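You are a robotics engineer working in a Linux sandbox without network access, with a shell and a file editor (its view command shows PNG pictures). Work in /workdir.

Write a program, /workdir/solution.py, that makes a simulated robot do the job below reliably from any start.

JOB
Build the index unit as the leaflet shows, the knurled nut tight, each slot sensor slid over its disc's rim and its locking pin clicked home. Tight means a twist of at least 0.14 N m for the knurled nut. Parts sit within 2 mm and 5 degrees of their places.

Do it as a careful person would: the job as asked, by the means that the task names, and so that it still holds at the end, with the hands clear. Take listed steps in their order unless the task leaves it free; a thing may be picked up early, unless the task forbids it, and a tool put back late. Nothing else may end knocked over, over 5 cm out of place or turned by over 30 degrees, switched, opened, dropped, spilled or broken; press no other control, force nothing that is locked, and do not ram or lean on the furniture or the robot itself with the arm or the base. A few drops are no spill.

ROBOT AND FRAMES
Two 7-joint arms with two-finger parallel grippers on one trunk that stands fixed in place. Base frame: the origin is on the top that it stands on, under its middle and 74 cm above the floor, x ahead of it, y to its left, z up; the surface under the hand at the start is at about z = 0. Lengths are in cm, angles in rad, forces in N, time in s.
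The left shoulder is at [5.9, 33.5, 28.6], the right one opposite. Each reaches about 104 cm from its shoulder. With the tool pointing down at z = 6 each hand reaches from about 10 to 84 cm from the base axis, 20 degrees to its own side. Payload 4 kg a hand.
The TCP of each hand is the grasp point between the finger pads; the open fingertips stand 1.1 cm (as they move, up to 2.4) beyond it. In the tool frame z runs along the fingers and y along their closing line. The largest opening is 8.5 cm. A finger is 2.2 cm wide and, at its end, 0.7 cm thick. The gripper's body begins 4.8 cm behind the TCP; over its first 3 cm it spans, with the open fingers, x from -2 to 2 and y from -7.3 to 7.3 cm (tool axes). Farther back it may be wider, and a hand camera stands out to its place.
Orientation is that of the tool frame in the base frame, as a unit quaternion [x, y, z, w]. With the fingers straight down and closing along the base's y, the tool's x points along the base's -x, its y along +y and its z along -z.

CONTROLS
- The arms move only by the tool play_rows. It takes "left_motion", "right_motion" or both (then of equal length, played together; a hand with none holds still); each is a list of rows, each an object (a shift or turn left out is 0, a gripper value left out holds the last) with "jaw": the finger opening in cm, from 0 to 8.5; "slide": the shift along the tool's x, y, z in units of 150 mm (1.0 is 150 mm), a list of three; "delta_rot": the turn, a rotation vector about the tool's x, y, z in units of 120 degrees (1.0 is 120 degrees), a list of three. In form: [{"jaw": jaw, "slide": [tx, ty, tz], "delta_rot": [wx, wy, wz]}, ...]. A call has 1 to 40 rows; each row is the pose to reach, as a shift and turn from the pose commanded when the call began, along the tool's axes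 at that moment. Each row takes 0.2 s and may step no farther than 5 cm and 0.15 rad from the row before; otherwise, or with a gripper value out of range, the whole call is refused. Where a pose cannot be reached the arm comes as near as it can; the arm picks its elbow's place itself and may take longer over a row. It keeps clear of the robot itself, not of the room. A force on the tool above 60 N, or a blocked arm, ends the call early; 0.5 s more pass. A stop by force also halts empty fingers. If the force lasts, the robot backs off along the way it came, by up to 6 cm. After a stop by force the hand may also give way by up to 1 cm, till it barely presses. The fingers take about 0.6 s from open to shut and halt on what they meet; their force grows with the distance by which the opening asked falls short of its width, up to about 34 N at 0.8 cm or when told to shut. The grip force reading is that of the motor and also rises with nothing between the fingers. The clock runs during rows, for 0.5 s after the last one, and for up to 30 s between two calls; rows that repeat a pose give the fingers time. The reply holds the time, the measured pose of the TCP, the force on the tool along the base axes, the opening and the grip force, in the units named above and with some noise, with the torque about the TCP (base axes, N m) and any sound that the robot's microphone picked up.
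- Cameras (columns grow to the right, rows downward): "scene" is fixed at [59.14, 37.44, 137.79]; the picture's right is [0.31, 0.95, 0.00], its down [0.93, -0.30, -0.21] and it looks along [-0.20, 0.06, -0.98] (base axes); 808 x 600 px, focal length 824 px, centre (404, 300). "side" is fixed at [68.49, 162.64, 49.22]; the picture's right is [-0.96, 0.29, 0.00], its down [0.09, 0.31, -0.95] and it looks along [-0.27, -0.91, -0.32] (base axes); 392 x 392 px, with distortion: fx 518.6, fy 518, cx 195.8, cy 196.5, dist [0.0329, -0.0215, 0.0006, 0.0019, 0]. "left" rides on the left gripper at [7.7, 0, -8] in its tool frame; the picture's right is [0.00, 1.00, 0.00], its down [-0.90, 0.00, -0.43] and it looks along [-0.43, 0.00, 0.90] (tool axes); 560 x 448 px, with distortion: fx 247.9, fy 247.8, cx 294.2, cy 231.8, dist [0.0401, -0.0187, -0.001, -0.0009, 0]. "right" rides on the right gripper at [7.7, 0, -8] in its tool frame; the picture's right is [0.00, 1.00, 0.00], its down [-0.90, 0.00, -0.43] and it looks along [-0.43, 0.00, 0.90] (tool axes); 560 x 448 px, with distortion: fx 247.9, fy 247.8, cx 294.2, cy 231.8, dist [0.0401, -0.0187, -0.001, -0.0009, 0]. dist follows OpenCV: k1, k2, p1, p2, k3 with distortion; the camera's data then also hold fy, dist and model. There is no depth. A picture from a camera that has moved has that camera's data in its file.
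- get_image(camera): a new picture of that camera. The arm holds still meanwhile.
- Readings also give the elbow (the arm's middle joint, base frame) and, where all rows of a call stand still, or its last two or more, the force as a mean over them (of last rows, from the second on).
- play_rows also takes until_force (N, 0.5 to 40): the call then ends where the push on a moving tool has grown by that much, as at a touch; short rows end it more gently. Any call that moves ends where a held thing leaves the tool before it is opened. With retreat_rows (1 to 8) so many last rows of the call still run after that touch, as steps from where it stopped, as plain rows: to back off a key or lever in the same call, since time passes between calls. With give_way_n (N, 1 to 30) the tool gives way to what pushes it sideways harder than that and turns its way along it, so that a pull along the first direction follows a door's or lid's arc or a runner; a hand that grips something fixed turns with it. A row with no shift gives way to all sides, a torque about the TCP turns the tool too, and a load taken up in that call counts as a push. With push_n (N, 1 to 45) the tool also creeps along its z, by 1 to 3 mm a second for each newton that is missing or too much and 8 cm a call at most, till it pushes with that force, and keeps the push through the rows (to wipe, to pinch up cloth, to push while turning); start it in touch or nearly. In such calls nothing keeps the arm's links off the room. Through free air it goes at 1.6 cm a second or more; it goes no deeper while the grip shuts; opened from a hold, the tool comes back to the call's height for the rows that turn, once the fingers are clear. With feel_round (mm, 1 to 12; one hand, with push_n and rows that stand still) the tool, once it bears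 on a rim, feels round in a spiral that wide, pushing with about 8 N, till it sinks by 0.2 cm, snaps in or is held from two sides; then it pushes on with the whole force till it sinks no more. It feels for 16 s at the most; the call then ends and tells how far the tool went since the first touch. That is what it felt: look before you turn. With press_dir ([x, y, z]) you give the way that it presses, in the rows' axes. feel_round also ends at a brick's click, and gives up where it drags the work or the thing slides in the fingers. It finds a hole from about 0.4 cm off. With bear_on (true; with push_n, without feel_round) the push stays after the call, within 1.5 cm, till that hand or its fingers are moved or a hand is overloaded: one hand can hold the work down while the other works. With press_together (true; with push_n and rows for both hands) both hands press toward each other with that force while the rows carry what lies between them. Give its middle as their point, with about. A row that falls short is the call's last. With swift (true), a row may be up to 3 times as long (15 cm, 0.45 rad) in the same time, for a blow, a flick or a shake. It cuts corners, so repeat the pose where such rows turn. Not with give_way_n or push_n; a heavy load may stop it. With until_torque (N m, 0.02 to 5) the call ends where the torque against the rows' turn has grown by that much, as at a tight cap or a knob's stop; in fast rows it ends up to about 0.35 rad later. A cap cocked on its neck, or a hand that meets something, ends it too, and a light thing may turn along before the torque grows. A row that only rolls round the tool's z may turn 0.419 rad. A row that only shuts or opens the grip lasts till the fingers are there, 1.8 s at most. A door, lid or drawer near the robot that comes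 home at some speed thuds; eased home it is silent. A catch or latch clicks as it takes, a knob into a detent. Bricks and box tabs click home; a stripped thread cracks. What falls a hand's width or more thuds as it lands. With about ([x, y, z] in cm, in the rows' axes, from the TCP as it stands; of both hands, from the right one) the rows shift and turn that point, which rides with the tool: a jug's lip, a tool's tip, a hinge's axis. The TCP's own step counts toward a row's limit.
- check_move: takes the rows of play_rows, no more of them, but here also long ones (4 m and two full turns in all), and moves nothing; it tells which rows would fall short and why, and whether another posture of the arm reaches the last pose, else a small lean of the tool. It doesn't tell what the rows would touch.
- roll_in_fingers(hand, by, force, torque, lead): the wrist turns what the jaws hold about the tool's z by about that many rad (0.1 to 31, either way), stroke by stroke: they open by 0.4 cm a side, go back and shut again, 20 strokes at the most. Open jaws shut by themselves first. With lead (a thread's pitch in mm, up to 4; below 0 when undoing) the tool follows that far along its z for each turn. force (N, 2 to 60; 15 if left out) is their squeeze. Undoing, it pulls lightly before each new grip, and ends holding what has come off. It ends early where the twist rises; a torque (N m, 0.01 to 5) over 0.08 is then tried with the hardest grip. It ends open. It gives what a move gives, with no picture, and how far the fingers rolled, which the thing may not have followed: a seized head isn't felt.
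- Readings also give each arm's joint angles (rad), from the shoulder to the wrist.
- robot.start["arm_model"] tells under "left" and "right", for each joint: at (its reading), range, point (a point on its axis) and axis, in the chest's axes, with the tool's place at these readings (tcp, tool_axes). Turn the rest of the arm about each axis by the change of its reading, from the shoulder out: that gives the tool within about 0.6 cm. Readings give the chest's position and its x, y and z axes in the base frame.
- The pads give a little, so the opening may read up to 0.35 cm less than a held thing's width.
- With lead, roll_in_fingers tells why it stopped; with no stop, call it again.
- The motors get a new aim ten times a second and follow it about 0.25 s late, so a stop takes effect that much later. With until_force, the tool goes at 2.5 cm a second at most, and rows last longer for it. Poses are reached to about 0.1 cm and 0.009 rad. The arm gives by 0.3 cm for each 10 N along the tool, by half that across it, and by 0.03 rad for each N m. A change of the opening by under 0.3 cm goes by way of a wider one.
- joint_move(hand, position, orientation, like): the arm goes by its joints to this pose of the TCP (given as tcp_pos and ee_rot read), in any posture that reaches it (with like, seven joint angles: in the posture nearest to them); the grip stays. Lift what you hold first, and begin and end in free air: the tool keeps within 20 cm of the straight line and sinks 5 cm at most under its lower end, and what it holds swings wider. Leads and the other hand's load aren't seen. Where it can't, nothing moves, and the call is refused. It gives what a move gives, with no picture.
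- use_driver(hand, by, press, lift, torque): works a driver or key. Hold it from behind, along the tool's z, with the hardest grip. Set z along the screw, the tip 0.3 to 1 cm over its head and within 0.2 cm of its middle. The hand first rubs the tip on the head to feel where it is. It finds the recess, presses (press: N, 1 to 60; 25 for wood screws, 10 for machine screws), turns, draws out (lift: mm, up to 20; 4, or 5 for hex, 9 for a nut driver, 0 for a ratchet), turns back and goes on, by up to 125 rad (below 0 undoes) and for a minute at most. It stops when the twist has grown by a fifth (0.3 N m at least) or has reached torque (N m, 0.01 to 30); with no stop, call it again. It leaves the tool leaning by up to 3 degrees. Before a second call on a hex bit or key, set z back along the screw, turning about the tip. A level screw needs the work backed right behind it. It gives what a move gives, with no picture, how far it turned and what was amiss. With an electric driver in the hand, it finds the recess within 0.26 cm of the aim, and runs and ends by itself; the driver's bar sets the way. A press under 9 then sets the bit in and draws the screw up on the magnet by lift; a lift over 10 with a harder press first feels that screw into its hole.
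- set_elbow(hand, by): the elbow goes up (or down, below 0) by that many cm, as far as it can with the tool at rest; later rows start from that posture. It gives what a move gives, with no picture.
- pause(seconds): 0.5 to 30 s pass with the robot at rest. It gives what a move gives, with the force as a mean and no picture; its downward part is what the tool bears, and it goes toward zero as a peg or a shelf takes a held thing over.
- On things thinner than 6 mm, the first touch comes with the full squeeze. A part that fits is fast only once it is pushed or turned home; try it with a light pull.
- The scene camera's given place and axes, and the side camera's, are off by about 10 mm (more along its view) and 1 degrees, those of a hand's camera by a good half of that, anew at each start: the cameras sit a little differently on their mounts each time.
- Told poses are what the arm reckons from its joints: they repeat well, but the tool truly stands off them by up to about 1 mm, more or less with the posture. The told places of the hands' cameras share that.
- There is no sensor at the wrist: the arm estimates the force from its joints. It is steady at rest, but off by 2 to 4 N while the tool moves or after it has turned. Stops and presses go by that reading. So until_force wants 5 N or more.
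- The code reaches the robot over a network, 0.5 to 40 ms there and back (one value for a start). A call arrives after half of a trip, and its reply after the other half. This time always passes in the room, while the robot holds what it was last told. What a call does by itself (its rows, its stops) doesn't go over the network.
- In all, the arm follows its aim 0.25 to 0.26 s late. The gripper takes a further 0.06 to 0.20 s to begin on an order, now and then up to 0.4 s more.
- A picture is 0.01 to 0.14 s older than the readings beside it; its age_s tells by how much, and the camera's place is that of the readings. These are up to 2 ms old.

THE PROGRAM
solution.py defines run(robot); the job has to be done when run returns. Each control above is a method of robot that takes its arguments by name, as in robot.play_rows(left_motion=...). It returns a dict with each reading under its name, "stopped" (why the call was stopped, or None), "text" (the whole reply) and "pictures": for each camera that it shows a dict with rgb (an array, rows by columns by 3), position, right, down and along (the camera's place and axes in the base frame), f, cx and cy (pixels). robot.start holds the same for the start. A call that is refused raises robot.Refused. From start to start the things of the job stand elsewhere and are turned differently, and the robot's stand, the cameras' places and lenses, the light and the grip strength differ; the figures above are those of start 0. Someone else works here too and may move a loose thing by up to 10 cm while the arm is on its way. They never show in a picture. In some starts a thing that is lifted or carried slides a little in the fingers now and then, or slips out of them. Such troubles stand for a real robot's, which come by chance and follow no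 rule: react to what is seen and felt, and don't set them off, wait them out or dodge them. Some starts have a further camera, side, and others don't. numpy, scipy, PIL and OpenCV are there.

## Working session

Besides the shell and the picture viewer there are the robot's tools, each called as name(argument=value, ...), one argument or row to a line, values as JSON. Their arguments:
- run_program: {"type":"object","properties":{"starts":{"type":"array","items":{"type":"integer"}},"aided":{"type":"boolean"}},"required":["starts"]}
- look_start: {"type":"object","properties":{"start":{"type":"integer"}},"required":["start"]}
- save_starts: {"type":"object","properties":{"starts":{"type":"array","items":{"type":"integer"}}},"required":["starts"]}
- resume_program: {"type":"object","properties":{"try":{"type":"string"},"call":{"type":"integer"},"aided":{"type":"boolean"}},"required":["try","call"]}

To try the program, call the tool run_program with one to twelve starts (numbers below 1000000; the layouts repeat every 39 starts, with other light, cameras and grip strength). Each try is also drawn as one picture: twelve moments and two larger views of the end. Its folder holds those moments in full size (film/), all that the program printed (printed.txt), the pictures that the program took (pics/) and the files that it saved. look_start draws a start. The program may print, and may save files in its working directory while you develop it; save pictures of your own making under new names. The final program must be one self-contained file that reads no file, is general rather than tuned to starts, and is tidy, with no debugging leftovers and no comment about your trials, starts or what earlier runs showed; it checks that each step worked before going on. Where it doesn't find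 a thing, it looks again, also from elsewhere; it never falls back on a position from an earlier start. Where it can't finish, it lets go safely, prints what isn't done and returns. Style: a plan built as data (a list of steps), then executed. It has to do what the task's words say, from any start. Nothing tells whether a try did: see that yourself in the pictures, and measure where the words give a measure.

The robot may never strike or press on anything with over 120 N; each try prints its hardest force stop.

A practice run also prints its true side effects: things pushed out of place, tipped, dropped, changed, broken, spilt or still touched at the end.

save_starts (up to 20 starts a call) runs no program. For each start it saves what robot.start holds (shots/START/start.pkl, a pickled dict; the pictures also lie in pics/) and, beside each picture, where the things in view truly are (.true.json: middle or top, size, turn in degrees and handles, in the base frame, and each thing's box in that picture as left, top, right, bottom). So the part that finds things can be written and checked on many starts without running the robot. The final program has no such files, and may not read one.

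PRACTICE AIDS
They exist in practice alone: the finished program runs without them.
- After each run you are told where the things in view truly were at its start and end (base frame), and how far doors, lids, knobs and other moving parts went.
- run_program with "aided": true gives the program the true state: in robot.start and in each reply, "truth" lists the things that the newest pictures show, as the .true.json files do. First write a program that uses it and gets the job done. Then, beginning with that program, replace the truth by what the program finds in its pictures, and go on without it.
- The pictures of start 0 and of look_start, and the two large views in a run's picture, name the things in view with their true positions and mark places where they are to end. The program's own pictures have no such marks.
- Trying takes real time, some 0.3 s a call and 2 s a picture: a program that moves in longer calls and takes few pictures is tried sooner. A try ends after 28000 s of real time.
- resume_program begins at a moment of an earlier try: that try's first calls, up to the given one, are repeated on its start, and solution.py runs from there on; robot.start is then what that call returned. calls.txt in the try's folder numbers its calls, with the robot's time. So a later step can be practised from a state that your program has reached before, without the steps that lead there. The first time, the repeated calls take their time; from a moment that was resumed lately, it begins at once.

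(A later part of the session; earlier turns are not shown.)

```bash
cd /workdir && ls && wc -l src/*.py && cat src/10_geometry.py src/20_shapes.py src/25_things.py src/28_hand.py
```

```text
dev
pics
runs
shots
solution.py
src
start0
tab.py
tab2.py
   92 src/10_geometry.py
   98 src/20_shapes.py
   54 src/25_things.py
   41 src/28_hand.py
  337 src/30_vision.py
   75 src/40_chain.py
  108 src/50_arm.py
  199 src/60_bench.py
  530 src/70_job.py
 1534 total
from contextlib import suppress
from functools import lru_cache
from typing import NamedTuple

import cv2
import numpy as np
from scipy.ndimage import gaussian_filter1d, median_filter
from scipy.optimize import least_squares
from scipy.spatial.transform import Rotation


# ---------------------------------------------------------------- geometry

def pose(x=0.0, y=0.0, z=0.0, yaw=0.0, pitch=0.0, roll=0.0):
    """A 4 x 4 pose: turned about z, then about its own y and x."""
    yaw, pitch, roll = np.radians([yaw, pitch, roll])
    return twist([x, y, z, 0, 0, yaw]) @ twist([0, 0, 0, 0, pitch, 0]) @ twist([0, 0, 0, roll, 0, 0])


def shift(vector):
    matrix = np.eye(4)
    matrix[:len(vector), 3] = vector
    return matrix


def raised(frame, height):
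    return shift([0, 0, height]) @ frame


def twist(vector):
    """The pose for a shift and a rotation vector (rad), six numbers in all."""
    matrix = shift(vector[:3])
    matrix[:3, :3] = cv2.Rodrigues(np.array(vector[3:], float))[0]
    return matrix


def untwist(frame):
    return np.r_[frame[:3, 3], Rotation.from_matrix(frame[:3, :3]).as_rotvec()]


def inverse(frame):
    return np.linalg.inv(frame)


def apply(frame, points):
    return np.asarray(points) @ frame[:3, :3].T + frame[:3, 3]


def heading(vector):
    return np.degrees(np.arctan2(vector[1], vector[0]))


def lean(frame):
    return np.degrees(np.arccos(np.clip(frame[2, 2], -1, 1)))


def stands(frame):
    return lean(frame) < 35


def upside_down(frame):
    return lean(frame) > 145


def wrap(angle, period=360):
    return (angle + period / 2) % period - period / 2


def tool_pose(point, yaw, tilt=0.0):
    """Fingers down and the camera looking toward yaw; tilt swings the fingers that way too."""
    return pose(*point, yaw, 180 - tilt)


def grid(*axes):
    return np.stack(np.meshgrid(*axes, indexing='ij'), -1).reshape(-1, len(axes))


def at_height(points, height):
    return np.c_[points, np.full(len(points), height)]


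def unit(angles):
    return np.stack([np.cos(angles), np.sin(angles)], -1)


def turned(frame, centre, angle):
    """The frame after a turn about the upright line through centre."""
    return pose(*centre[:3], angle) @ shift(-centre[:3]) @ frame


def apart(frame, other):
    return np.linalg.norm(frame[:3, 3] - other[:3, 3])


# ------------------------------------------------------------------ shapes

def circle(radius, x=0.0, y=0.0, flat=None):
    """A round polygon; flat cuts it off that far from its middle, on the -y side."""
    cut = np.arccos(flat / radius) if flat else np.pi / 32
    angles = np.linspace(cut, 2 * np.pi - cut, 32)
    return np.c_[x + radius * np.sin(angles), y - radius * np.cos(angles)]


def box(xs, ys):
    (left, right), (front, back) = sorted(xs), sorted(ys)
    return np.array([[left, front], [right, front], [right, back], [left, back]], float)


class Prism:
    """An upright prism over a convex polygon; with no height, a mark on a face."""

    def __init__(self, corners, low, high=None, paint=None, detail=1, hole=False):
        self.corners, self.paint = corners, paint
        self.solid = high is not None and not hole
        self.low, self.high = low, low if high is None else high
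        sides = np.roll(corners, -1, 0) - corners
        lengths = np.linalg.norm(sides, axis=1)
        sides /= lengths[:, None]
        self.normals = sides[:, ::-1] * [1, -1]
        self.offsets = np.sum(self.normals * corners, 1)
        self.sharp = np.sum(sides * np.roll(sides, 1, 0), 1) < 0.9
        self.spacing = 0.08 * np.sqrt(lengths.sum())
        run = np.arange(0.5, detail * lengths.sum() / self.spacing) * self.spacing / detail
        side = np.searchsorted(np.cumsum(lengths), run)
        self.rim = corners[side] + sides[side] * (run - (np.cumsum(lengths) - lengths)[side])[:, None]
        self.rim_ways = sides[side]
        self.middle = np.r_[self.rim.mean(0), (self.low + self.high) / 2]
        self.face = at_height(self.rim - self.spacing * self.normals[side], max(self.middle[2], self.high - 0.3))

    def edges(self, eye):
        """Points on the edges and the silhouette, and the way that each edge runs."""
        levels = {self.low, self.high}
        facing = self.normals @ eye[:2] > self.offsets
        posts = self.corners[self.sharp | (facing != np.roll(facing, 1))]
        heights = np.arange(self.low + self.spacing / 2, self.high, self.spacing)
        points = [at_height(self.rim, z) for z in levels] + [at_height(posts, z) for z in heights]
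        ways = [at_height(self.rim_ways, 0)] * len(levels) + [at_height(0 * posts, 1)] * len(heights)
        return np.hstack([np.vstack(points), np.vstack(ways)])

    def hides(self, points, eye):
        normals = np.vstack([at_height(self.normals, 0), [0, 0, 1], [0, 0, -1]])
        room = np.r_[self.offsets, self.high, -self.low] - 0.01 - points @ normals.T
        rate = (eye - points) @ normals.T + 1e-9
        share = room / rate
        return np.where(rate < 0, share, 0).max(1) < np.where(rate > 0, share, 1).min(1)

    def distance(self, points):
        beside = (points[:, :2] @ self.normals.T - self.offsets).max(1)
        beyond = np.maximum(points[:, 2] - self.high, self.low - points[:, 2])
        return np.where(np.minimum(beside, beyond) > 0, np.hypot(beside, beyond), np.maximum(beside, beyond))


class Shape:
    """A body made of prisms. It is looked for by the first painted one.

    turns: how many headings it takes to tell it from afar; falls: the ways that it can lie."""

    def __init__(self, *prisms, turns=1, falls=()):
        self.prisms = prisms
        self.painted = [prism for prism in prisms if prism.paint]
        self.solids = [prism for prism in prisms if prism.solid]
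        self.points = np.vstack([at_height(prism.rim[::2], z) for prism in self.solids for z in (prism.low, prism.high)])
        self.height = self.points[:, 2].max()
        self.middle = np.array([0, 0, self.height / 2])
        self.rests = [(self.grounded(rest), 60 if 0 < lean(rest) < 170 else turns) for rest in (np.eye(4), *falls)]

    def heights(self, frame):
        return apply(frame, self.points)[:, 2]

    def grounded(self, frame):
        return raised(frame, -self.heights(frame).min())

    def hides(self, points, eye):
        return np.any([prism.hides(points, eye) for prism in self.solids], 0)

    def outline(self, eye):
        edges = np.vstack([prism.edges(eye) for prism in self.prisms])
        return np.hsplit(edges[~self.hides(edges[:, :3], eye)], 2)

    def odds(self, frame):
        """What a fit in that pose is worth. An underside that shows more lines than the top proves more."""
        below, above = [len(self.outline(np.array([0, 0, z]))[0]) for z in (-20, 20)]
        return (0.95 if lean(frame) > 1 else 1) * (np.sqrt(below / above) if upside_down(frame) else 1)

    def distance(self, points):
        """How far the points are from the body; beyond 3 cm, just that."""
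        near = np.all((points > self.points.min(0) - 3) & (points < self.points.max(0) + 3), 1)
        distances = np.full(len(points), 3.0)
        distances[near] = np.min([prism.distance(points[near]) for prism in self.solids], 0)
        return distances


def slot(angle, width, inner, detail=1):
    corners = at_height(box([inner, 2.6], [-width / 2, width / 2]), 0)
    return Prism(apply(pose(yaw=angle), corners)[:, :2], 0, 0.2, detail=detail, hole=True)


def disc(paint, *cuts):
    return Shape(Prism(circle(2.74), 0, 0.2, paint), Prism(circle(1.2), 0.2, 1.1),
                 Prism(D_BORE, 0, 1.1, detail=3, hole=True), *cuts, falls=[UPSIDE_DOWN])


def sensor(paint, top):
    """About the foot of its post; the fork points to -x."""
    prong = box([-1.55, -0.75], [-0.4, 0.4])
    on_back, on_fork = pose(pitch=heading([-3.1, top - 1])), pose(pitch=-heading([1.1, top - 1.45]))
    return Shape(Prism(box([-0.75, 0.45], [-1, 1]), top - 1.75, top, paint),
                 Prism(box([-0.45, 0.45], [-1, 1]), 1, top - 1.75),
                 Prism(box([-0.45, 3.55], [-1, 1]), 0, 1, paint), Prism(circle(0.3, 2.37), 1),
                 Prism(prong, top - 1.45, top - 1.1), Prism(prong, top - 0.55, top - 0.2),
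                 turns=60, falls=[pose(roll=90), pose(roll=-90), on_back, on_fork])


ON_SIDE, UPSIDE_DOWN = pose(pitch=90), pose(pitch=180)
D_BORE = circle(0.61, flat=0.49)
PLATE = Shape(
    Prism(circle(2.3), 1.2, 2.45, 'dark'), Prism(box([-9.76, 9.76], [-3.58, 3.58]), 0, 1.2),
    Prism(circle(1.65), 2.45), Prism(box([-2.6, 2.6], [-3.37, -2.7]), 1.2, paint='gold'),
    *[Prism(circle(0.35, *at), 1.27) for at in grid([-8.8, 8.8], [-2.7, 2.7])],
    *[Prism(circle(0.3, x), 1.2) for x in (-6.08, 6.08)],
    *[Prism(box([2.7 * x, 3.28 * x], [-1.42, 1.42]), 1.2, 1.6) for x in (-1, 1)],
    *[Prism(box([3.28 * x, 9.36 * x], [1.05 * y, 1.42 * y]), 1.2, 1.42) for x, y in grid([-1, 1], [-1, 1])],
    turns=120)
BOARD = Shape(Prism(circle(0.6), 2.2, paint='dark'), Prism(box([-2.1, 10.9], [-2.8, 2.8]), 0, 2.2),
              Prism(circle(0.3, 5), 2.2), Prism(circle(0.3, 8.8), 2.2), turns=120)
BEARING = Shape(Prism(circle(1.33), 1.6, paint='red'), Prism(circle(1.58), 0, 1.6),
                Prism(circle(0.86), 1.6), Prism(circle(0.66), 1.6), falls=[ON_SIDE])
SHAFT = Shape(Prism(circle(1.1), 1.5, 2.3, 'steel'), Prism(circle(0.6), 0, 1.5),
              Prism(circle(0.6, flat=0.44), 2.3, 7.0, detail=2), Prism(circle(0.39), 7.0, 8.05, 'steel'), Prism(circle(0.3), 8.2),
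              falls=[pose(pitch=96)])
PULLEY = Shape(Prism(circle(2), 0, 1.8, 'gold'), Prism(D_BORE, 1.8, detail=3), falls=[ON_SIDE])
SLOTTED_DISC = disc('steel', *[slot(angle, 0.2, 2.27) for angle in range(0, 360, 30)])
SPACER = Shape(Prism(circle(1), 0.06, 0.94, 'red'), Prism(circle(0.63), 0.94), falls=[ON_SIDE])
HOME_DISC = disc('black', slot(-90, 0.75, 2.1, detail=2))
NUT = Shape(Prism(circle(1.28), 0.4, 1.4, 'gold'), Prism(circle(0.7), 0, 0.4),
            Prism(circle(0.4), 1.4), Prism(circle(0.4), 0), falls=[ON_SIDE, UPSIDE_DOWN])
TALL_SENSOR, SHORT_SENSOR = sensor('orange', 7.75), sensor('blue', 5.65)
PIN = Shape(Prism(circle(0.75), 1.95, 3.58, 'green'), Prism(circle(0.28), 0, 1.95),
            falls=[pose(pitch=88), UPSIDE_DOWN])
LEAFLET = Shape(Prism(box([-21, 21], [0, 29.7]), -0.05, 0), Prism(box([-10.1, 10.1], [0.8, 26.6]), 0),
                Prism(box([-20.2, 20.2], [9.4, 18]), 0))
EASEL = Shape(Prism(box([-21.2, 21.2], [-0.6, 30]), -10, 0.1))
ARM_BASE = Shape(Prism(circle(5.4)[::4], -1, 34))
TRUNK = Shape(Prism(circle(5.5)[::2], -1, 8), Prism(box([-11, 7.5], [-2.9, 2.9]), 6, 11), Prism(box([-11, 1.7], [-2, 2]), 10, 80))


# -------------------------------------------------------------------- hand

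def fingertip(jaw):
    """How far the fingertips stand beyond the TCP; they swing on links."""
    return np.sqrt(5.75 ** 2 - (jaw / 2 - 0.55) ** 2) - 3.33


def section(xs, ys, z):
    return at_height(grid(xs, ys), z)


def fingers(jaw):
    """Both fingers in the tool's frame, as blocks of eight corners."""
    inner, tip = jaw / 2, fingertip(jaw)
    profile = [(1.1, inner, inner + 0.75, tip), (1.1, inner, inner + 1.4, tip - 3.75),
               (1.95, inner + 0.3, inner + 3.1, tip - 5.3), (2, jaw / 4, 6.8, -6.4)]
    return [np.vstack([section([-x, x], [side * near, side * far], z) for x, near, far, z in ends])
            for side in (-1, 1) for ends in zip(profile, profile[1:])]


def block(xs, ys, zs):
    return grid(zs, xs, ys)[:, [1, 2, 0]]


PALM = block([-2.2, 2.2], [-6.8, 6.8], [-6.9, -10])
HOUSINGS = [block([-3.8, 3.8], [-4.2, 4.2], [-7.8, -36]), block([3.5, 10.6], [-2, 2], [-7.6, -12.5]),
            block([-6.3, 0], [-3, 3], [-9.5, -14]), block([0, 8.5], [-4.5, 4.5], [-15, -19])]


@lru_cache
def hand_points(jaw):
    """Points that fill the hand, each with the distance that it is to keep from things."""
    filled = []
    for corners in fingers(jaw) + [PALM] + HOUSINGS:
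        spacing = min(0.3 + 0.12 * (fingertip(jaw) - corners[:, 2].mean()), 2)
        shares = [np.linspace([1, 0], [0, 1], int(size / spacing) + 2) for size in np.ptp(corners, axis=0)[[2, 0, 1]]]
        filled.append(np.einsum('ai,bj,ck,ijkd', *shares, corners.reshape(2, 2, 2, 3)).reshape(-1, 3))
    points = np.vstack(filled)
    return np.c_[points, np.minimum(0.03 + 0.05 * (fingertip(jaw) - points[:, 2]), 0.6)]
```

```bash
cd /workdir && cat src/30_vision.py src/40_chain.py src/50_arm.py
```

```text
# ------------------------------------------------------------------ vision

TOLD_MOUNT = pose(7.7, 0, -8, pitch=-25.46) @ pose(yaw=90)
TABLE_COLOUR = np.array([172, 166, 150])
STAY = np.zeros((1, 3))


class Camera(NamedTuple):
    """The hand camera's place on the tool, its colour gains, and a margin round the fingers (px)."""
    mount: np.ndarray = TOLD_MOUNT
    gains: np.ndarray = np.ones(3)
    margin: int = 20


def ramp(values, zero, one):
    return np.clip((values - zero) / (one - zero), 0, 1)


def blur(image, sigma):
    return cv2.GaussianBlur(image, (0, 0), sigma)


def sample(image, pixels, interpolation=cv2.INTER_LINEAR):
    """The image's values at an array of pixels; zero outside it."""
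    count = pixels.size // 2
    table = np.resize(np.float32(pixels), (count // 64 + 1, 64, 2))
    values = cv2.remap(image, table, None, interpolation).reshape(-1, *image.shape[2:])
    return values[:count].reshape(*pixels.shape[:-1], *image.shape[2:])


def paint_maps(image, scale):
    """For each paint, how much each pixel looks like it, from 0 to 1; scale is in px per cm."""
    hue, saturation, value = cv2.split(cv2.cvtColor(image, cv2.COLOR_RGB2HSV))
    coarse = cv2.resize(image, None, fx=1 / scale, fy=1 / scale, interpolation=cv2.INTER_AREA)
    around = cv2.resize(cv2.medianBlur(cv2.convertScaleAbs(coarse), 11), image.shape[1::-1])

    def tint(middle, width, pale):
        return ramp(np.abs(wrap(hue - middle)), width + 6, width) * ramp(saturation, pale, pale + 0.15)

    return dict(red=tint(355, 15, 0.2), orange=tint(23, 8, 0.4), gold=tint(48, 10, 0.25),
                green=tint(130, 35, 0.25), blue=tint(218, 15, 0.4), dark=ramp(value, 130, 80),
                black=0.6 * ramp(value, 70, 45) + 0.4 * ramp(value, 160, 110) * ramp(saturation, 0.5, 0.35),
                steel=ramp(np.abs(image - around).max(2), 5, 30) * ramp(saturation, 0.4, 0.25) * ramp(value, 35, 55))


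def edge_field(image):
    """Squared gradients with their angle doubled, so that both polarities add up."""
    image = blur(image, 0.6)
    across, down = cv2.Scharr(image, -1, 1, 0) / 32, cv2.Scharr(image, -1, 0, 1) / 32
    return np.dstack([np.mean(across ** 2 - down ** 2, 2), np.mean(2 * across * down, 2)])


class View:
    """A picture of the hand's camera, and where the tool stood for it."""

    FAINT_EDGE = 12

    def __init__(self, picture, tool, jaw, camera):
        self.picture, self.tool, self.jaw, self.camera = picture, tool, jaw, tool @ camera.mount
        image = np.float32(picture['rgb'] * camera.gains)
        paints = paint_maps(image, picture['f'] / max(self.camera[2, 3], 10))
        self.paints = {paint: np.uint8(255 * shares) for paint, shares in paints.items()}
        self.edges = edge_field(image)
        self.clear_edges = self.edges / (np.linalg.norm(self.edges, axis=2)[..., None] + self.FAINT_EDGE)
        self.open = np.ones(picture['rgb'].shape[:2], np.uint8)
        for corners in fingers(jaw) + [PALM]:
            cv2.fillConvexPoly(self.open, cv2.convexHull(np.int32(self.pixels(tool, corners))), 0)
        self.open = cv2.erode(self.open, None, iterations=camera.margin)

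    def project(self, points):
        """Pixels of points that are given in the camera's frame."""
        lens = self.picture
        k1, k2, p1, p2, k3 = lens.get('dist', [0] * 5)
        x, y = np.moveaxis(points[..., :2] / np.maximum(points[..., 2:], 1), -1, 0)
        square = np.minimum(x * x + y * y, 2.5)
        gain = 1 + square * (k1 + square * (k2 + square * k3)) + 2 * (p1 * y + p2 * x)
        return np.stack([lens['cx'] + lens['f'] * (x * gain + p2 * square),
                         lens['cy'] + lens.get('fy', lens['f']) * (y * gain + p1 * square)], -1)

    def pixels(self, frame, points):
        return self.project(apply(inverse(self.camera) @ frame, points))

    def paint_at(self, paint, points):
        return sample(self.paints[paint], self.pixels(np.eye(4), points)) / 255

    def sees(self, points, blockers=()):
        seen = sample(self.open, self.pixels(np.eye(4), points), cv2.INTER_NEAREST) > 0
        for shape, frame in blockers:
            seen[seen] = ~shape.hides(apply(inverse(frame), points[seen]), (inverse(frame) @ self.camera)[:3, 3])
        return seen

    def outline(self, shape, frame, blockers=()):
        """The shape's edge points in view, their pixels and the edges' normals in the picture."""
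        points, ways = shape.outline((inverse(frame) @ self.camera)[:3, 3])
        seen = self.sees(apply(frame, points), blockers)
        pixels = self.pixels(frame, points[seen])
        runs = self.pixels(frame, points[seen] + 0.01 * ways[seen]) - pixels
        return points[seen], pixels, np.arctan2(runs[:, 0], -runs[:, 1])

    def find_edges(self, pixels, normals, reach):
        """How far along each normal the picture's edge lies, and how clear it is."""
        steps = np.linspace(-reach, reach, 21)
        around = pixels[:, None] + steps[:, None] * unit(normals)[:, None]
        energy = np.sum(sample(self.edges, around, cv2.INTER_CUBIC) * unit(2 * normals)[:, None], 2)
        before, here, after = energy[:, :-2], energy[:, 1:-1], energy[:, 2:]
        peaks = np.where((here > before) & (here > after) & (here > 0), here, 0)
        best = np.argmax(peaks ** 0.25 * np.exp(-(steps[1:-1] / reach) ** 2), 1)
        before, here, after, peak = [table[np.arange(len(best)), best] for table in (before, here, after, peaks)]
        nudge = np.clip((after - before) / (2 * np.maximum(2 * here - before - after, 1e-6)), -1, 1)
        return steps[best + 1] + nudge * reach / 10, peak / (peak + self.FAINT_EDGE)


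def edge_scores(shape, frame, views, moves=STAY, blockers=()):
    """The share of the outline that the pictures bear out, for each small move of the shape."""
    total, count = np.zeros(len(moves)), 5
    for view in views:
        points, _, normals = view.outline(shape, frame, blockers)
        pixels = view.pixels(np.eye(4), apply(frame, points) + moves[:, None])
        total += np.sum(sample(view.clear_edges, pixels) * unit(2 * normals), (1, 2))
        count += len(points)
    return total / count


def paint_scores(shape, frame, views, moves=STAY, blockers=()):
    """How well the shape's painted faces show their paints, for each small move of the shape."""
    product = 1
    for prism in shape.painted:
        total, count, face = np.full(len(moves), 0.5), 1, apply(frame, prism.face)
        for view in views:
            seen = face[view.sees(face, blockers if prism.solid else [*blockers, (shape, frame)])]
            total += view.paint_at(prism.paint, seen + moves[:, None]).sum(1)
            count += len(seen)
        product *= total / count
    return product ** (1 / len(shape.painted))


def adjust(shape, views, placing, spread, reaches=(4, 2.5, 1.5), blockers=()):
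    """Fit the numbers in placing(numbers, view), the shape's pose, to the pictures' edges."""
    spread = np.array(spread, float)
    scaled = np.zeros(len(spread))
    for reach in reaches:
        matches = []
        for view in views:
            points, pixels, normals = view.outline(shape, placing(scaled * spread, view), blockers)
            if len(points):
                offsets, weights = view.find_edges(pixels, normals, reach)
                matches.append((view, points, unit(normals), np.sum(pixels * unit(normals), 1) + offsets, weights))

        def misfits(trial):
            rows = [trial]
            for view, points, normals, targets, weights in matches:
                error = np.sum(view.pixels(placing(trial * spread, view), points) * normals, 1) - targets
                rows.append(weights * error / np.sqrt(1 + (3 * error / reach) ** 2))
            return np.concatenate(rows)

        scaled = least_squares(misfits, scaled, method='lm', max_nfev=12 * len(spread)).x
    return scaled * spread


def paint_from_above(paint, points, views, blockers):
    total, weight = 0, 0.3
    for view in views:
        seen = view.sees(points, blockers) / (1 + np.sum((points - view.camera[:3, 3]) ** 2, 1) / 50 ** 2)
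        total += seen * view.paint_at(paint, points)
        weight += seen
    return np.float32(total / weight)


def spots(prism, rest, views, area, blockers):
    """Places where the pictures agree on a round patch like this prism, the clearest first."""
    step = 0.4
    axes = [np.arange(low, high, step) for low, high in area]
    layer = grid(*axes, apply(rest, prism.middle)[2:])
    sigma = 0.75 * prism.offsets.mean() / step
    image = blur(paint_from_above(prism.paint, layer, views, blockers).reshape(len(axes[0]), -1), sigma)
    xx, xy, yy = [cv2.Sobel(image, -1, 2 - down, down) for down in range(3)]
    patch = -(xx + yy + 0.7 * np.hypot(xx - yy, 2 * xy)) * sigma ** 2 / 4
    peaks = np.flatnonzero((patch == cv2.dilate(patch, None, iterations=2)) & (patch > 0.05))
    return layer[peaks[np.argsort(-patch.flat[peaks])]]


def nearest_views(views, point, blockers):
    seeing = [view for view in views if view.sees(point[None], blockers)[0]]
    return sorted(seeing, key=lambda view: np.linalg.norm(view.camera[:3, 3] - point))[:4]


def settle(shape, frame, views, blockers=(), reaches=(2.5, 1.5), rise=0.05, tipping=False):
    """The frame, shifted and turned on the table, or tipped too, till it fits the pictures best."""
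    middle = apply(frame, shape.middle)

    def placing(numbers, view=None):
        return pose(*middle + numbers[:3], *numbers[3:]) @ shift(-middle) @ frame

    return placing(adjust(shape, views, placing, [0.5, 0.5, rise, 4] + [10, 10] * tipping, reaches, blockers))


def likeness(shape, frame, views, blockers=()):
    return (edge_scores(shape, frame, views, STAY, blockers) * paint_scores(shape, frame, views, STAY, blockers) ** 0.5)[0]


def best_fit(shape, frames, moves, views, blockers=()):
    scores = np.array([edge_scores(shape, frame, views, moves, blockers) for frame in frames])
    frame, move = np.unravel_index(scores.argmax(), scores.shape)
    return shift(moves[move]) @ frames[frame]


def clearance(points, things):
    return np.min([shape.distance(apply(inverse(frame), points)) for shape, frame in things], 0)


def by_paint(shape, rest, turns, views, area, blockers):
    """Rough frames of the shape, resting so, on the patches of its paint."""
    moves = grid(*[np.linspace(-0.8, 0.8, 9)] * 2, [0])
    about_spot = shift(-apply(rest, shape.painted[0].middle)) @ rest
    for spot in spots(shape.painted[0], rest, views, area, blockers)[:12]:
        near = nearest_views(views, spot, blockers)[:3]
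        frames = np.array([pose(*spot, 360 * turn / turns) @ about_spot for turn in range(turns)])
        paints = np.array([paint_scores(shape, frame, near, moves[::2]).max() for frame in frames])
        if near and paints.max() > 0.15:
            yield best_fit(shape, frames[paints > 0.75 * paints.max()], moves, near, blockers)


def by_edges(shape, rest, turns, views, area, blockers):
    """Rough frames of the shape, resting so: the best in each tile of the area, at each turn."""
    size, step = (10, 0.25) if turns > 1 else (5, 0.25) if np.ptp(area[0]) > 15 else (5, 0.08)
    moves = grid(*[np.arange(-size / 2, size / 2, step)] * 2, [0])
    middle = apply(rest, shape.middle)
    for tile in grid(*[np.arange(low + size / 2, high, size) for low, high in area], middle[2:]):
        near = nearest_views(views, tile, blockers)[:3]
        for turn in range(turns * bool(near)):
            yield best_fit(shape, [pose(*tile, 360 * turn / turns) @ shift(-middle) @ rest], moves, near, blockers)


def best_first(found):
    return sorted(found, key=lambda sighting: -sighting[0])


def can_rest(shape, frame, known):
    """Whether the shape is borne by the table or a known thing there, and is not inside one."""
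    points = apply(frame, shape.points)
    room = np.minimum(clearance(points, known), points[:, 2])
    return room.min() < 0.5 and np.mean(room < -0.35) < 0.03 and clearance(apply(frame, [shape.middle]), known)[0] > 0.1


def sightings(shape, rests, views, area, known, tipping=False):
    """Where the shape may rest so in that area, apart from the known things: (likeness, frame), the best first."""
    blockers = [(other, frame) for other, frame in known if other in (EASEL, ARM_BASE, TRUNK)]
    patch = shape.painted[0]

    def near(frame):
        return nearest_views(views, apply(frame, shape.middle), blockers)

    def score(frame):
        return likeness(shape, frame, near(frame), blockers) * min(len(near(frame)) / 2, 1) * shape.odds(frame)

    rough = []
    for rest, turns in rests:
        plain = patch.paint == 'steel' or lean(rest) > 0 and not patch.solid
        rough += (by_edges if plain else by_paint)(shape, rest, turns, views, area, blockers)
    found = [(0, np.eye(4))]
    for frame in sorted((frame for frame in rough if can_rest(shape, frame, known)), key=score)[-12:]:
        frame = settle(shape, frame, near(frame), blockers)
        found.append((score(frame), frame))
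        if tipping:
            frame = settle(shape, frame, near(frame), blockers, (8, 5, 3, 1.5), rise=0.5, tipping=True)
            found.append((0.85 * score(frame) * can_rest(shape, frame, known), frame))
    return best_first(found)


def find_turn(shape, frame, views, blockers=()):
    """The frame of a round thing, turned till its flat or notch fits the pictures."""
    frames = [frame @ pose(yaw=yaw) for yaw in range(360)]
    scores = [edge_scores(shape, frame, views, STAY, blockers)[0] for frame in frames]
    return frames[gaussian_filter1d(scores, 3, mode='wrap').argmax()]


def find_notch(frame, views, blockers):
    """The home disc's frame, turned to where its rim changes shade; dark things may show through the notch."""
    ring, total = apply(frame, at_height(2.45 * unit(np.radians(np.arange(-90, 270))), 0.2)), 0
    for view in views:
        shade = np.log(sample(view.picture['rgb'], view.pixels(np.eye(4), ring)).mean(1) + 10)
        total += view.sees(ring, blockers) * np.minimum(np.abs(shade - median_filter(shade, 61, mode='wrap')), 0.6)
    return frame @ pose(yaw=gaussian_filter1d(total, 6, mode='wrap').argmax())


def find_leaflet(views, plate):
    """The leaflet leans somewhere behind the plate and roughly faces it."""
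    frames = [plate @ pose(0, 18, 0.4, yaw, roll=60) for yaw in np.arange(-35, 35, 0.7)]
    near = nearest_views(views, apply(plate, [0, 22, 10]), ())
    frame = best_fit(LEAFLET, frames, np.outer(np.arange(-12, 15, 0.25), plate[:3, 1]), near)
    frame = best_fit(LEAFLET, [frame], np.outer(np.arange(-25, 25, 0.2), frame[:3, 0]), near)
    frame = settle(LEAFLET, frame, near)
    return edge_scores(LEAFLET, frame, near)[0], frame


def calibrate(views, plate):
    """From pictures of the plate: the camera's true place on the hand, and the plate's frame."""
    spread = np.array([0.6, 0.6, 1, 0.01, 0.01, 0.01, 2, 2, 0.05, 3])
    moves = grid(*[np.linspace(-2.5, 2.5, 25)] * 2, [0])
    marks = grid([-2, 2], [-2, 2], [1.2])
    views = [view for view in views if view.sees(apply(plate, marks)).all()]
    fits = {}
    for view in views:
        frame = best_fit(PLATE, [plate @ pose(z=z, yaw=yaw) for z, yaw in grid([-1, 0, 1], [-2, 0, 2])], moves, [view])
        frame = settle(PLATE, frame, [view], rise=1)
        if edge_scores(PLATE, frame, [view])[0] > 0.5:
            fits[view] = view.pixels(frame, marks)

    def placing(numbers, view):
        return view.camera @ inverse(view.tool @ TOLD_MOUNT @ twist(numbers[:6])) @ plate @ pose(*numbers[6:])

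    def misfits(numbers):
        errors = [view.pixels(placing(numbers, view), marks) - pixels for view, pixels in fits.items()]
        return np.r_[np.ravel(errors), numbers / spread]

    rough = least_squares(misfits, 0 * spread, x_scale=spread, loss='soft_l1').x
    fine = rough + adjust(PLATE, views, lambda numbers, view: placing(rough + numbers, view), spread, (3, 2, 1.5))
    plate = plate @ pose(*fine[6:])
    table = apply(plate, at_height(circle(11), 0))
    colours = [sample(view.picture['rgb'], view.pixels(np.eye(4), table))[view.sees(table)] for view in views]
    gains = TABLE_COLOUR / np.median(np.vstack(colours), 0)
    return Camera(TOLD_MOUNT @ twist(fine[:6]), gains, 3), pose(*plate[:2, 3], 0, heading(plate[:, 0]))


def held_pose(shape, hold, view):
    """The pose of a held thing in the tool's frame, after it may have slid or swung in the fingers."""
    pads = pose(z=fingertip(view.jaw) - 0.6)
    slides = np.outer(np.arange(-0.9, 0.3, 0.03), [0, 0, 1])
    hold = inverse(view.tool) @ best_fit(shape, [view.tool @ hold], slides, [view])

    def placing(numbers, _=None):
        x, z, swing = numbers
        return raised(view.tool @ pads @ pose(x, pitch=swing) @ inverse(pads) @ hold, z)

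    return inverse(view.tool) @ placing(adjust(shape, [view], placing, [0.01, 0.3, 1], (3, 1.5)))


# -------------------------------------------------------------- kinematics

class Chain:
    """Forward and inverse kinematics of one arm, from the model that the robot tells."""

    LIMIT_MARGINS = np.array([0.1, 0.1, 0.1, 0.04, 0.1, 0.05, 0.3])

    def __init__(self, start, side):
        model = start['arm_model'][side]
        chest = shift(start['chest position'])
        chest[:3, :3] = np.transpose(start['chest axes'])
        tool = shift(model['tcp'])
        tool[:3, :3] = Rotation.from_matrix(np.transpose(model['tool_axes'])).as_matrix()
        self.tool = chest @ tool
        self.at = np.array(model['at'])
        self.axes = np.array(model['axis']) @ chest[:3, :3].T
        self.points = apply(chest, model['point'])
        self.low = np.array(model['range'])[:, 0] + self.LIMIT_MARGINS
        self.high = np.array(model['range'])[:, 1] - self.LIMIT_MARGINS
        self.shoulder = np.r_[self.points[0, :2], self.points[1, 2]]
        ends = [self.shoulder, self.points[3], self.points[5], self.tool[:3, 3]]
        self.upper, self.fore, self.hand = np.linalg.norm(np.diff(ends, axis=0), axis=1)

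    def forward(self, joints):
        """The tool's pose and its Jacobian."""
        moved, axes, points = np.eye(4), [], []
        for axis, point, angle in zip(self.axes, self.points, joints - self.at):
            axes.append(moved[:3, :3] @ axis)
            points.append(apply(moved, point))
            moved = moved @ twist(np.r_[point, axis * angle]) @ shift(-point)
        tool = moved @ self.tool
        return tool, np.hstack([np.cross(axes, tool[:3, 3] - points), axes]).T

    def wrist(self, tool):
        return tool[:3, 3] - self.hand * tool[:3, 2] - self.shoulder

    def elbow_bend(self, tool):
        span = np.sum(self.wrist(tool) ** 2) - self.upper ** 2 - self.fore ** 2
        return np.arccos(np.clip(span / (2 * self.upper * self.fore), -1, 1))

    def spans(self, tool):
        return 0.3 < self.elbow_bend(tool) < self.high[3]

    def posture(self, goal):
        """Rough joint angles for a tool pose, elbow up and wrist unflipped."""
        wrist, bend = self.wrist(goal), self.elbow_bend(goal)
        reach = np.hypot(*wrist[:2])
        upper = np.arctan2(reach, wrist[2]) - np.arctan2(
            self.fore * np.sin(bend), self.upper + self.fore * np.cos(bend))
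        fingers = np.pi - np.arctan2(goal[:2, 2] @ wrist[:2] / reach, -goal[2, 2])
        swing = np.radians(heading(wrist)) * self.axes[0, 2]
        joints = np.array([swing, upper, 0, bend, 0, fingers - upper - bend, 0])
        joints[6] = np.radians(heading((inverse(self.forward(joints)[0]) @ goal)[:, 0]))
        return joints

    def solve(self, goal, near=None):
        """Joint angles for a tool pose, near the given ones or else elbow up; None if there are none."""
        if not self.spans(goal):
            return None
        joints = self.posture(goal) if near is None else near
        scale = np.array([1, 1, 1, 30, 30, 30])
        for _ in range(25):
            joints = np.clip(joints, self.low, self.high)
            tool, jacobian = self.forward(joints)
            error = np.r_[goal[:3, 3] - tool[:3, 3], untwist(goal @ inverse(tool))[3:]] * scale
            if np.linalg.norm(error) < 0.05:
                return joints
            step = np.zeros(7)
            for _ in range(2):
                free = jacobian * scale[:, None] * np.where(step < 0, joints > self.low, (joints < self.high) | (step == 0))
                step = free.T @ np.linalg.solve(free @ free.T + 4 * np.eye(6), error)
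            joints = joints + step / max(1, np.abs(step).max() / 0.3)
        return None


# --------------------------------------------------------------------- arm

class Trouble(Exception):
    """Something did not go as planned."""


class OutOfReach(Trouble):
    """The arm cannot get to a pose."""


class Stuck(Exception):
    """There is no way to go on."""


class Arm:
    """One arm. It keeps its aim, the pose last commanded, since rows count from there."""

    def __init__(self, robot, side):
        self.robot, self.side, self.chain = robot, side, Chain(robot.start, side)
        self.reply = robot.start
        self.aim = self.tool()
        self.sounds = ''

    def reading(self, name):
        return self.reply[f'{self.side}_{name}']

    def tool(self):
        return twist(np.r_[self.reading('tcp_pos'), Rotation.from_quat(self.reading('ee_rot')).as_rotvec()])

    def jaw(self):
        return self.reading('gripper_width')

    def joints(self):
        return np.array(self.reading('joint angles'))

    def call(self, control, goal, **arguments):
        """Runs a control that is to end at goal; tells whether it ran to its end."""
        try:
            self.reply = control(**arguments)
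        except self.robot.Refused as refusal:
            raise OutOfReach(f'a move was refused: {refusal}') from refusal
        self.sounds += str(self.reply.get('heard', ''))
        short = any('out of reach' in key for key in self.reply) and control != self.robot.set_elbow
        self.aim = self.tool() if short or self.reply['stopped'] else goal
        if short:
            raise OutOfReach('the arm fell short of a pose')
        return not self.reply['stopped']

    def play(self, poses, jaw=None, **stops):
        """Goes through the poses; tells whether it got to the last."""
        for first in range(0, len(poses), 20):
            part = poses[first:first + 20]
            steps = [untwist(inverse(self.aim) @ goal) for goal in part]
            rows = [dict(slide=list(step[:3] / 15), delta_rot=list(step[3:] / np.radians(120))) for step in steps]
            if jaw is not None:
                rows[0]['jaw'] = float(jaw)
            if not self.call(self.robot.play_rows, part[-1], **{f'{self.side}_motion': rows}, **stops):
                return False
        return True

    def line(self, goal, pace=2.0, **options):
        step = untwist(inverse(self.aim) @ goal)
        count = int(max(np.linalg.norm(step[:3]) / pace, np.linalg.norm(step[3:]) / 0.1)) + 1
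        return self.play([self.aim @ twist(step * (row + 1) / count) for row in range(count)], **options)

    def go_straight(self, goal):
        return apart(self.aim, goal) < 0.01 or self.line(goal)

    def lift(self, height, pace=1.0):
        """Goes up; a stop as the fingers come clear of something is no reason to stay."""
        goal = raised(self.aim, height)
        if not self.line(goal, pace):
            self.line(goal, pace)

    def turn(self, centre, angle, sink=0.0, pace=8.0, **options):
        """Turns about the upright line through centre, sinking as a screw does."""
        shares = np.linspace(0, 1, int(abs(angle) / pace) + 2)[1:]
        return self.play([raised(turned(self.aim, centre, angle * s), -sink * s) for s in shares], **options)

    def grip(self, jaw):
        self.play([self.aim], jaw)

    def swing(self, joints, goal):
        turn = Rotation.from_matrix(goal[:3, :3]).as_quat()
        return self.call(self.robot.joint_move, goal, hand=self.side, position=list(goal[:3, 3]),
                         orientation=list(turn), like=list(joints))

    def sweep(self, joints, goal=None):
        """Goes straight to these joint angles. If that tips what it holds, the arm does it only by rows."""
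        goal = self.chain.forward(joints)[0] if goal is None else goal
        try:
            return self.swing(joints, goal)
        except OutOfReach:
            count = int(np.abs(joints - self.joints()) @ [20, 20, 10, 15, 8, 8, 8]) + 2
            way = np.linspace(self.joints(), joints, count)[1:-1]
            return self.play([self.chain.forward(angles)[0] for angles in way] + [goal])

    def lift_elbow(self):
        self.call(self.robot.set_elbow, self.aim, hand=self.side, by=30)

    def view(self, camera):
        picture = self.robot.get_image(camera=self.side)['pictures'][self.side]
        axes = Rotation.from_matrix(np.c_[picture['right'], picture['down'], picture['along']])
        tool = twist(np.r_[self.reading('tcp_pos'), axes.as_rotvec()])
        tool[:3, :3] = tool[:3, :3] @ TOLD_MOUNT[:3, :3].T
        return View(picture, tool, self.jaw(), camera)
```

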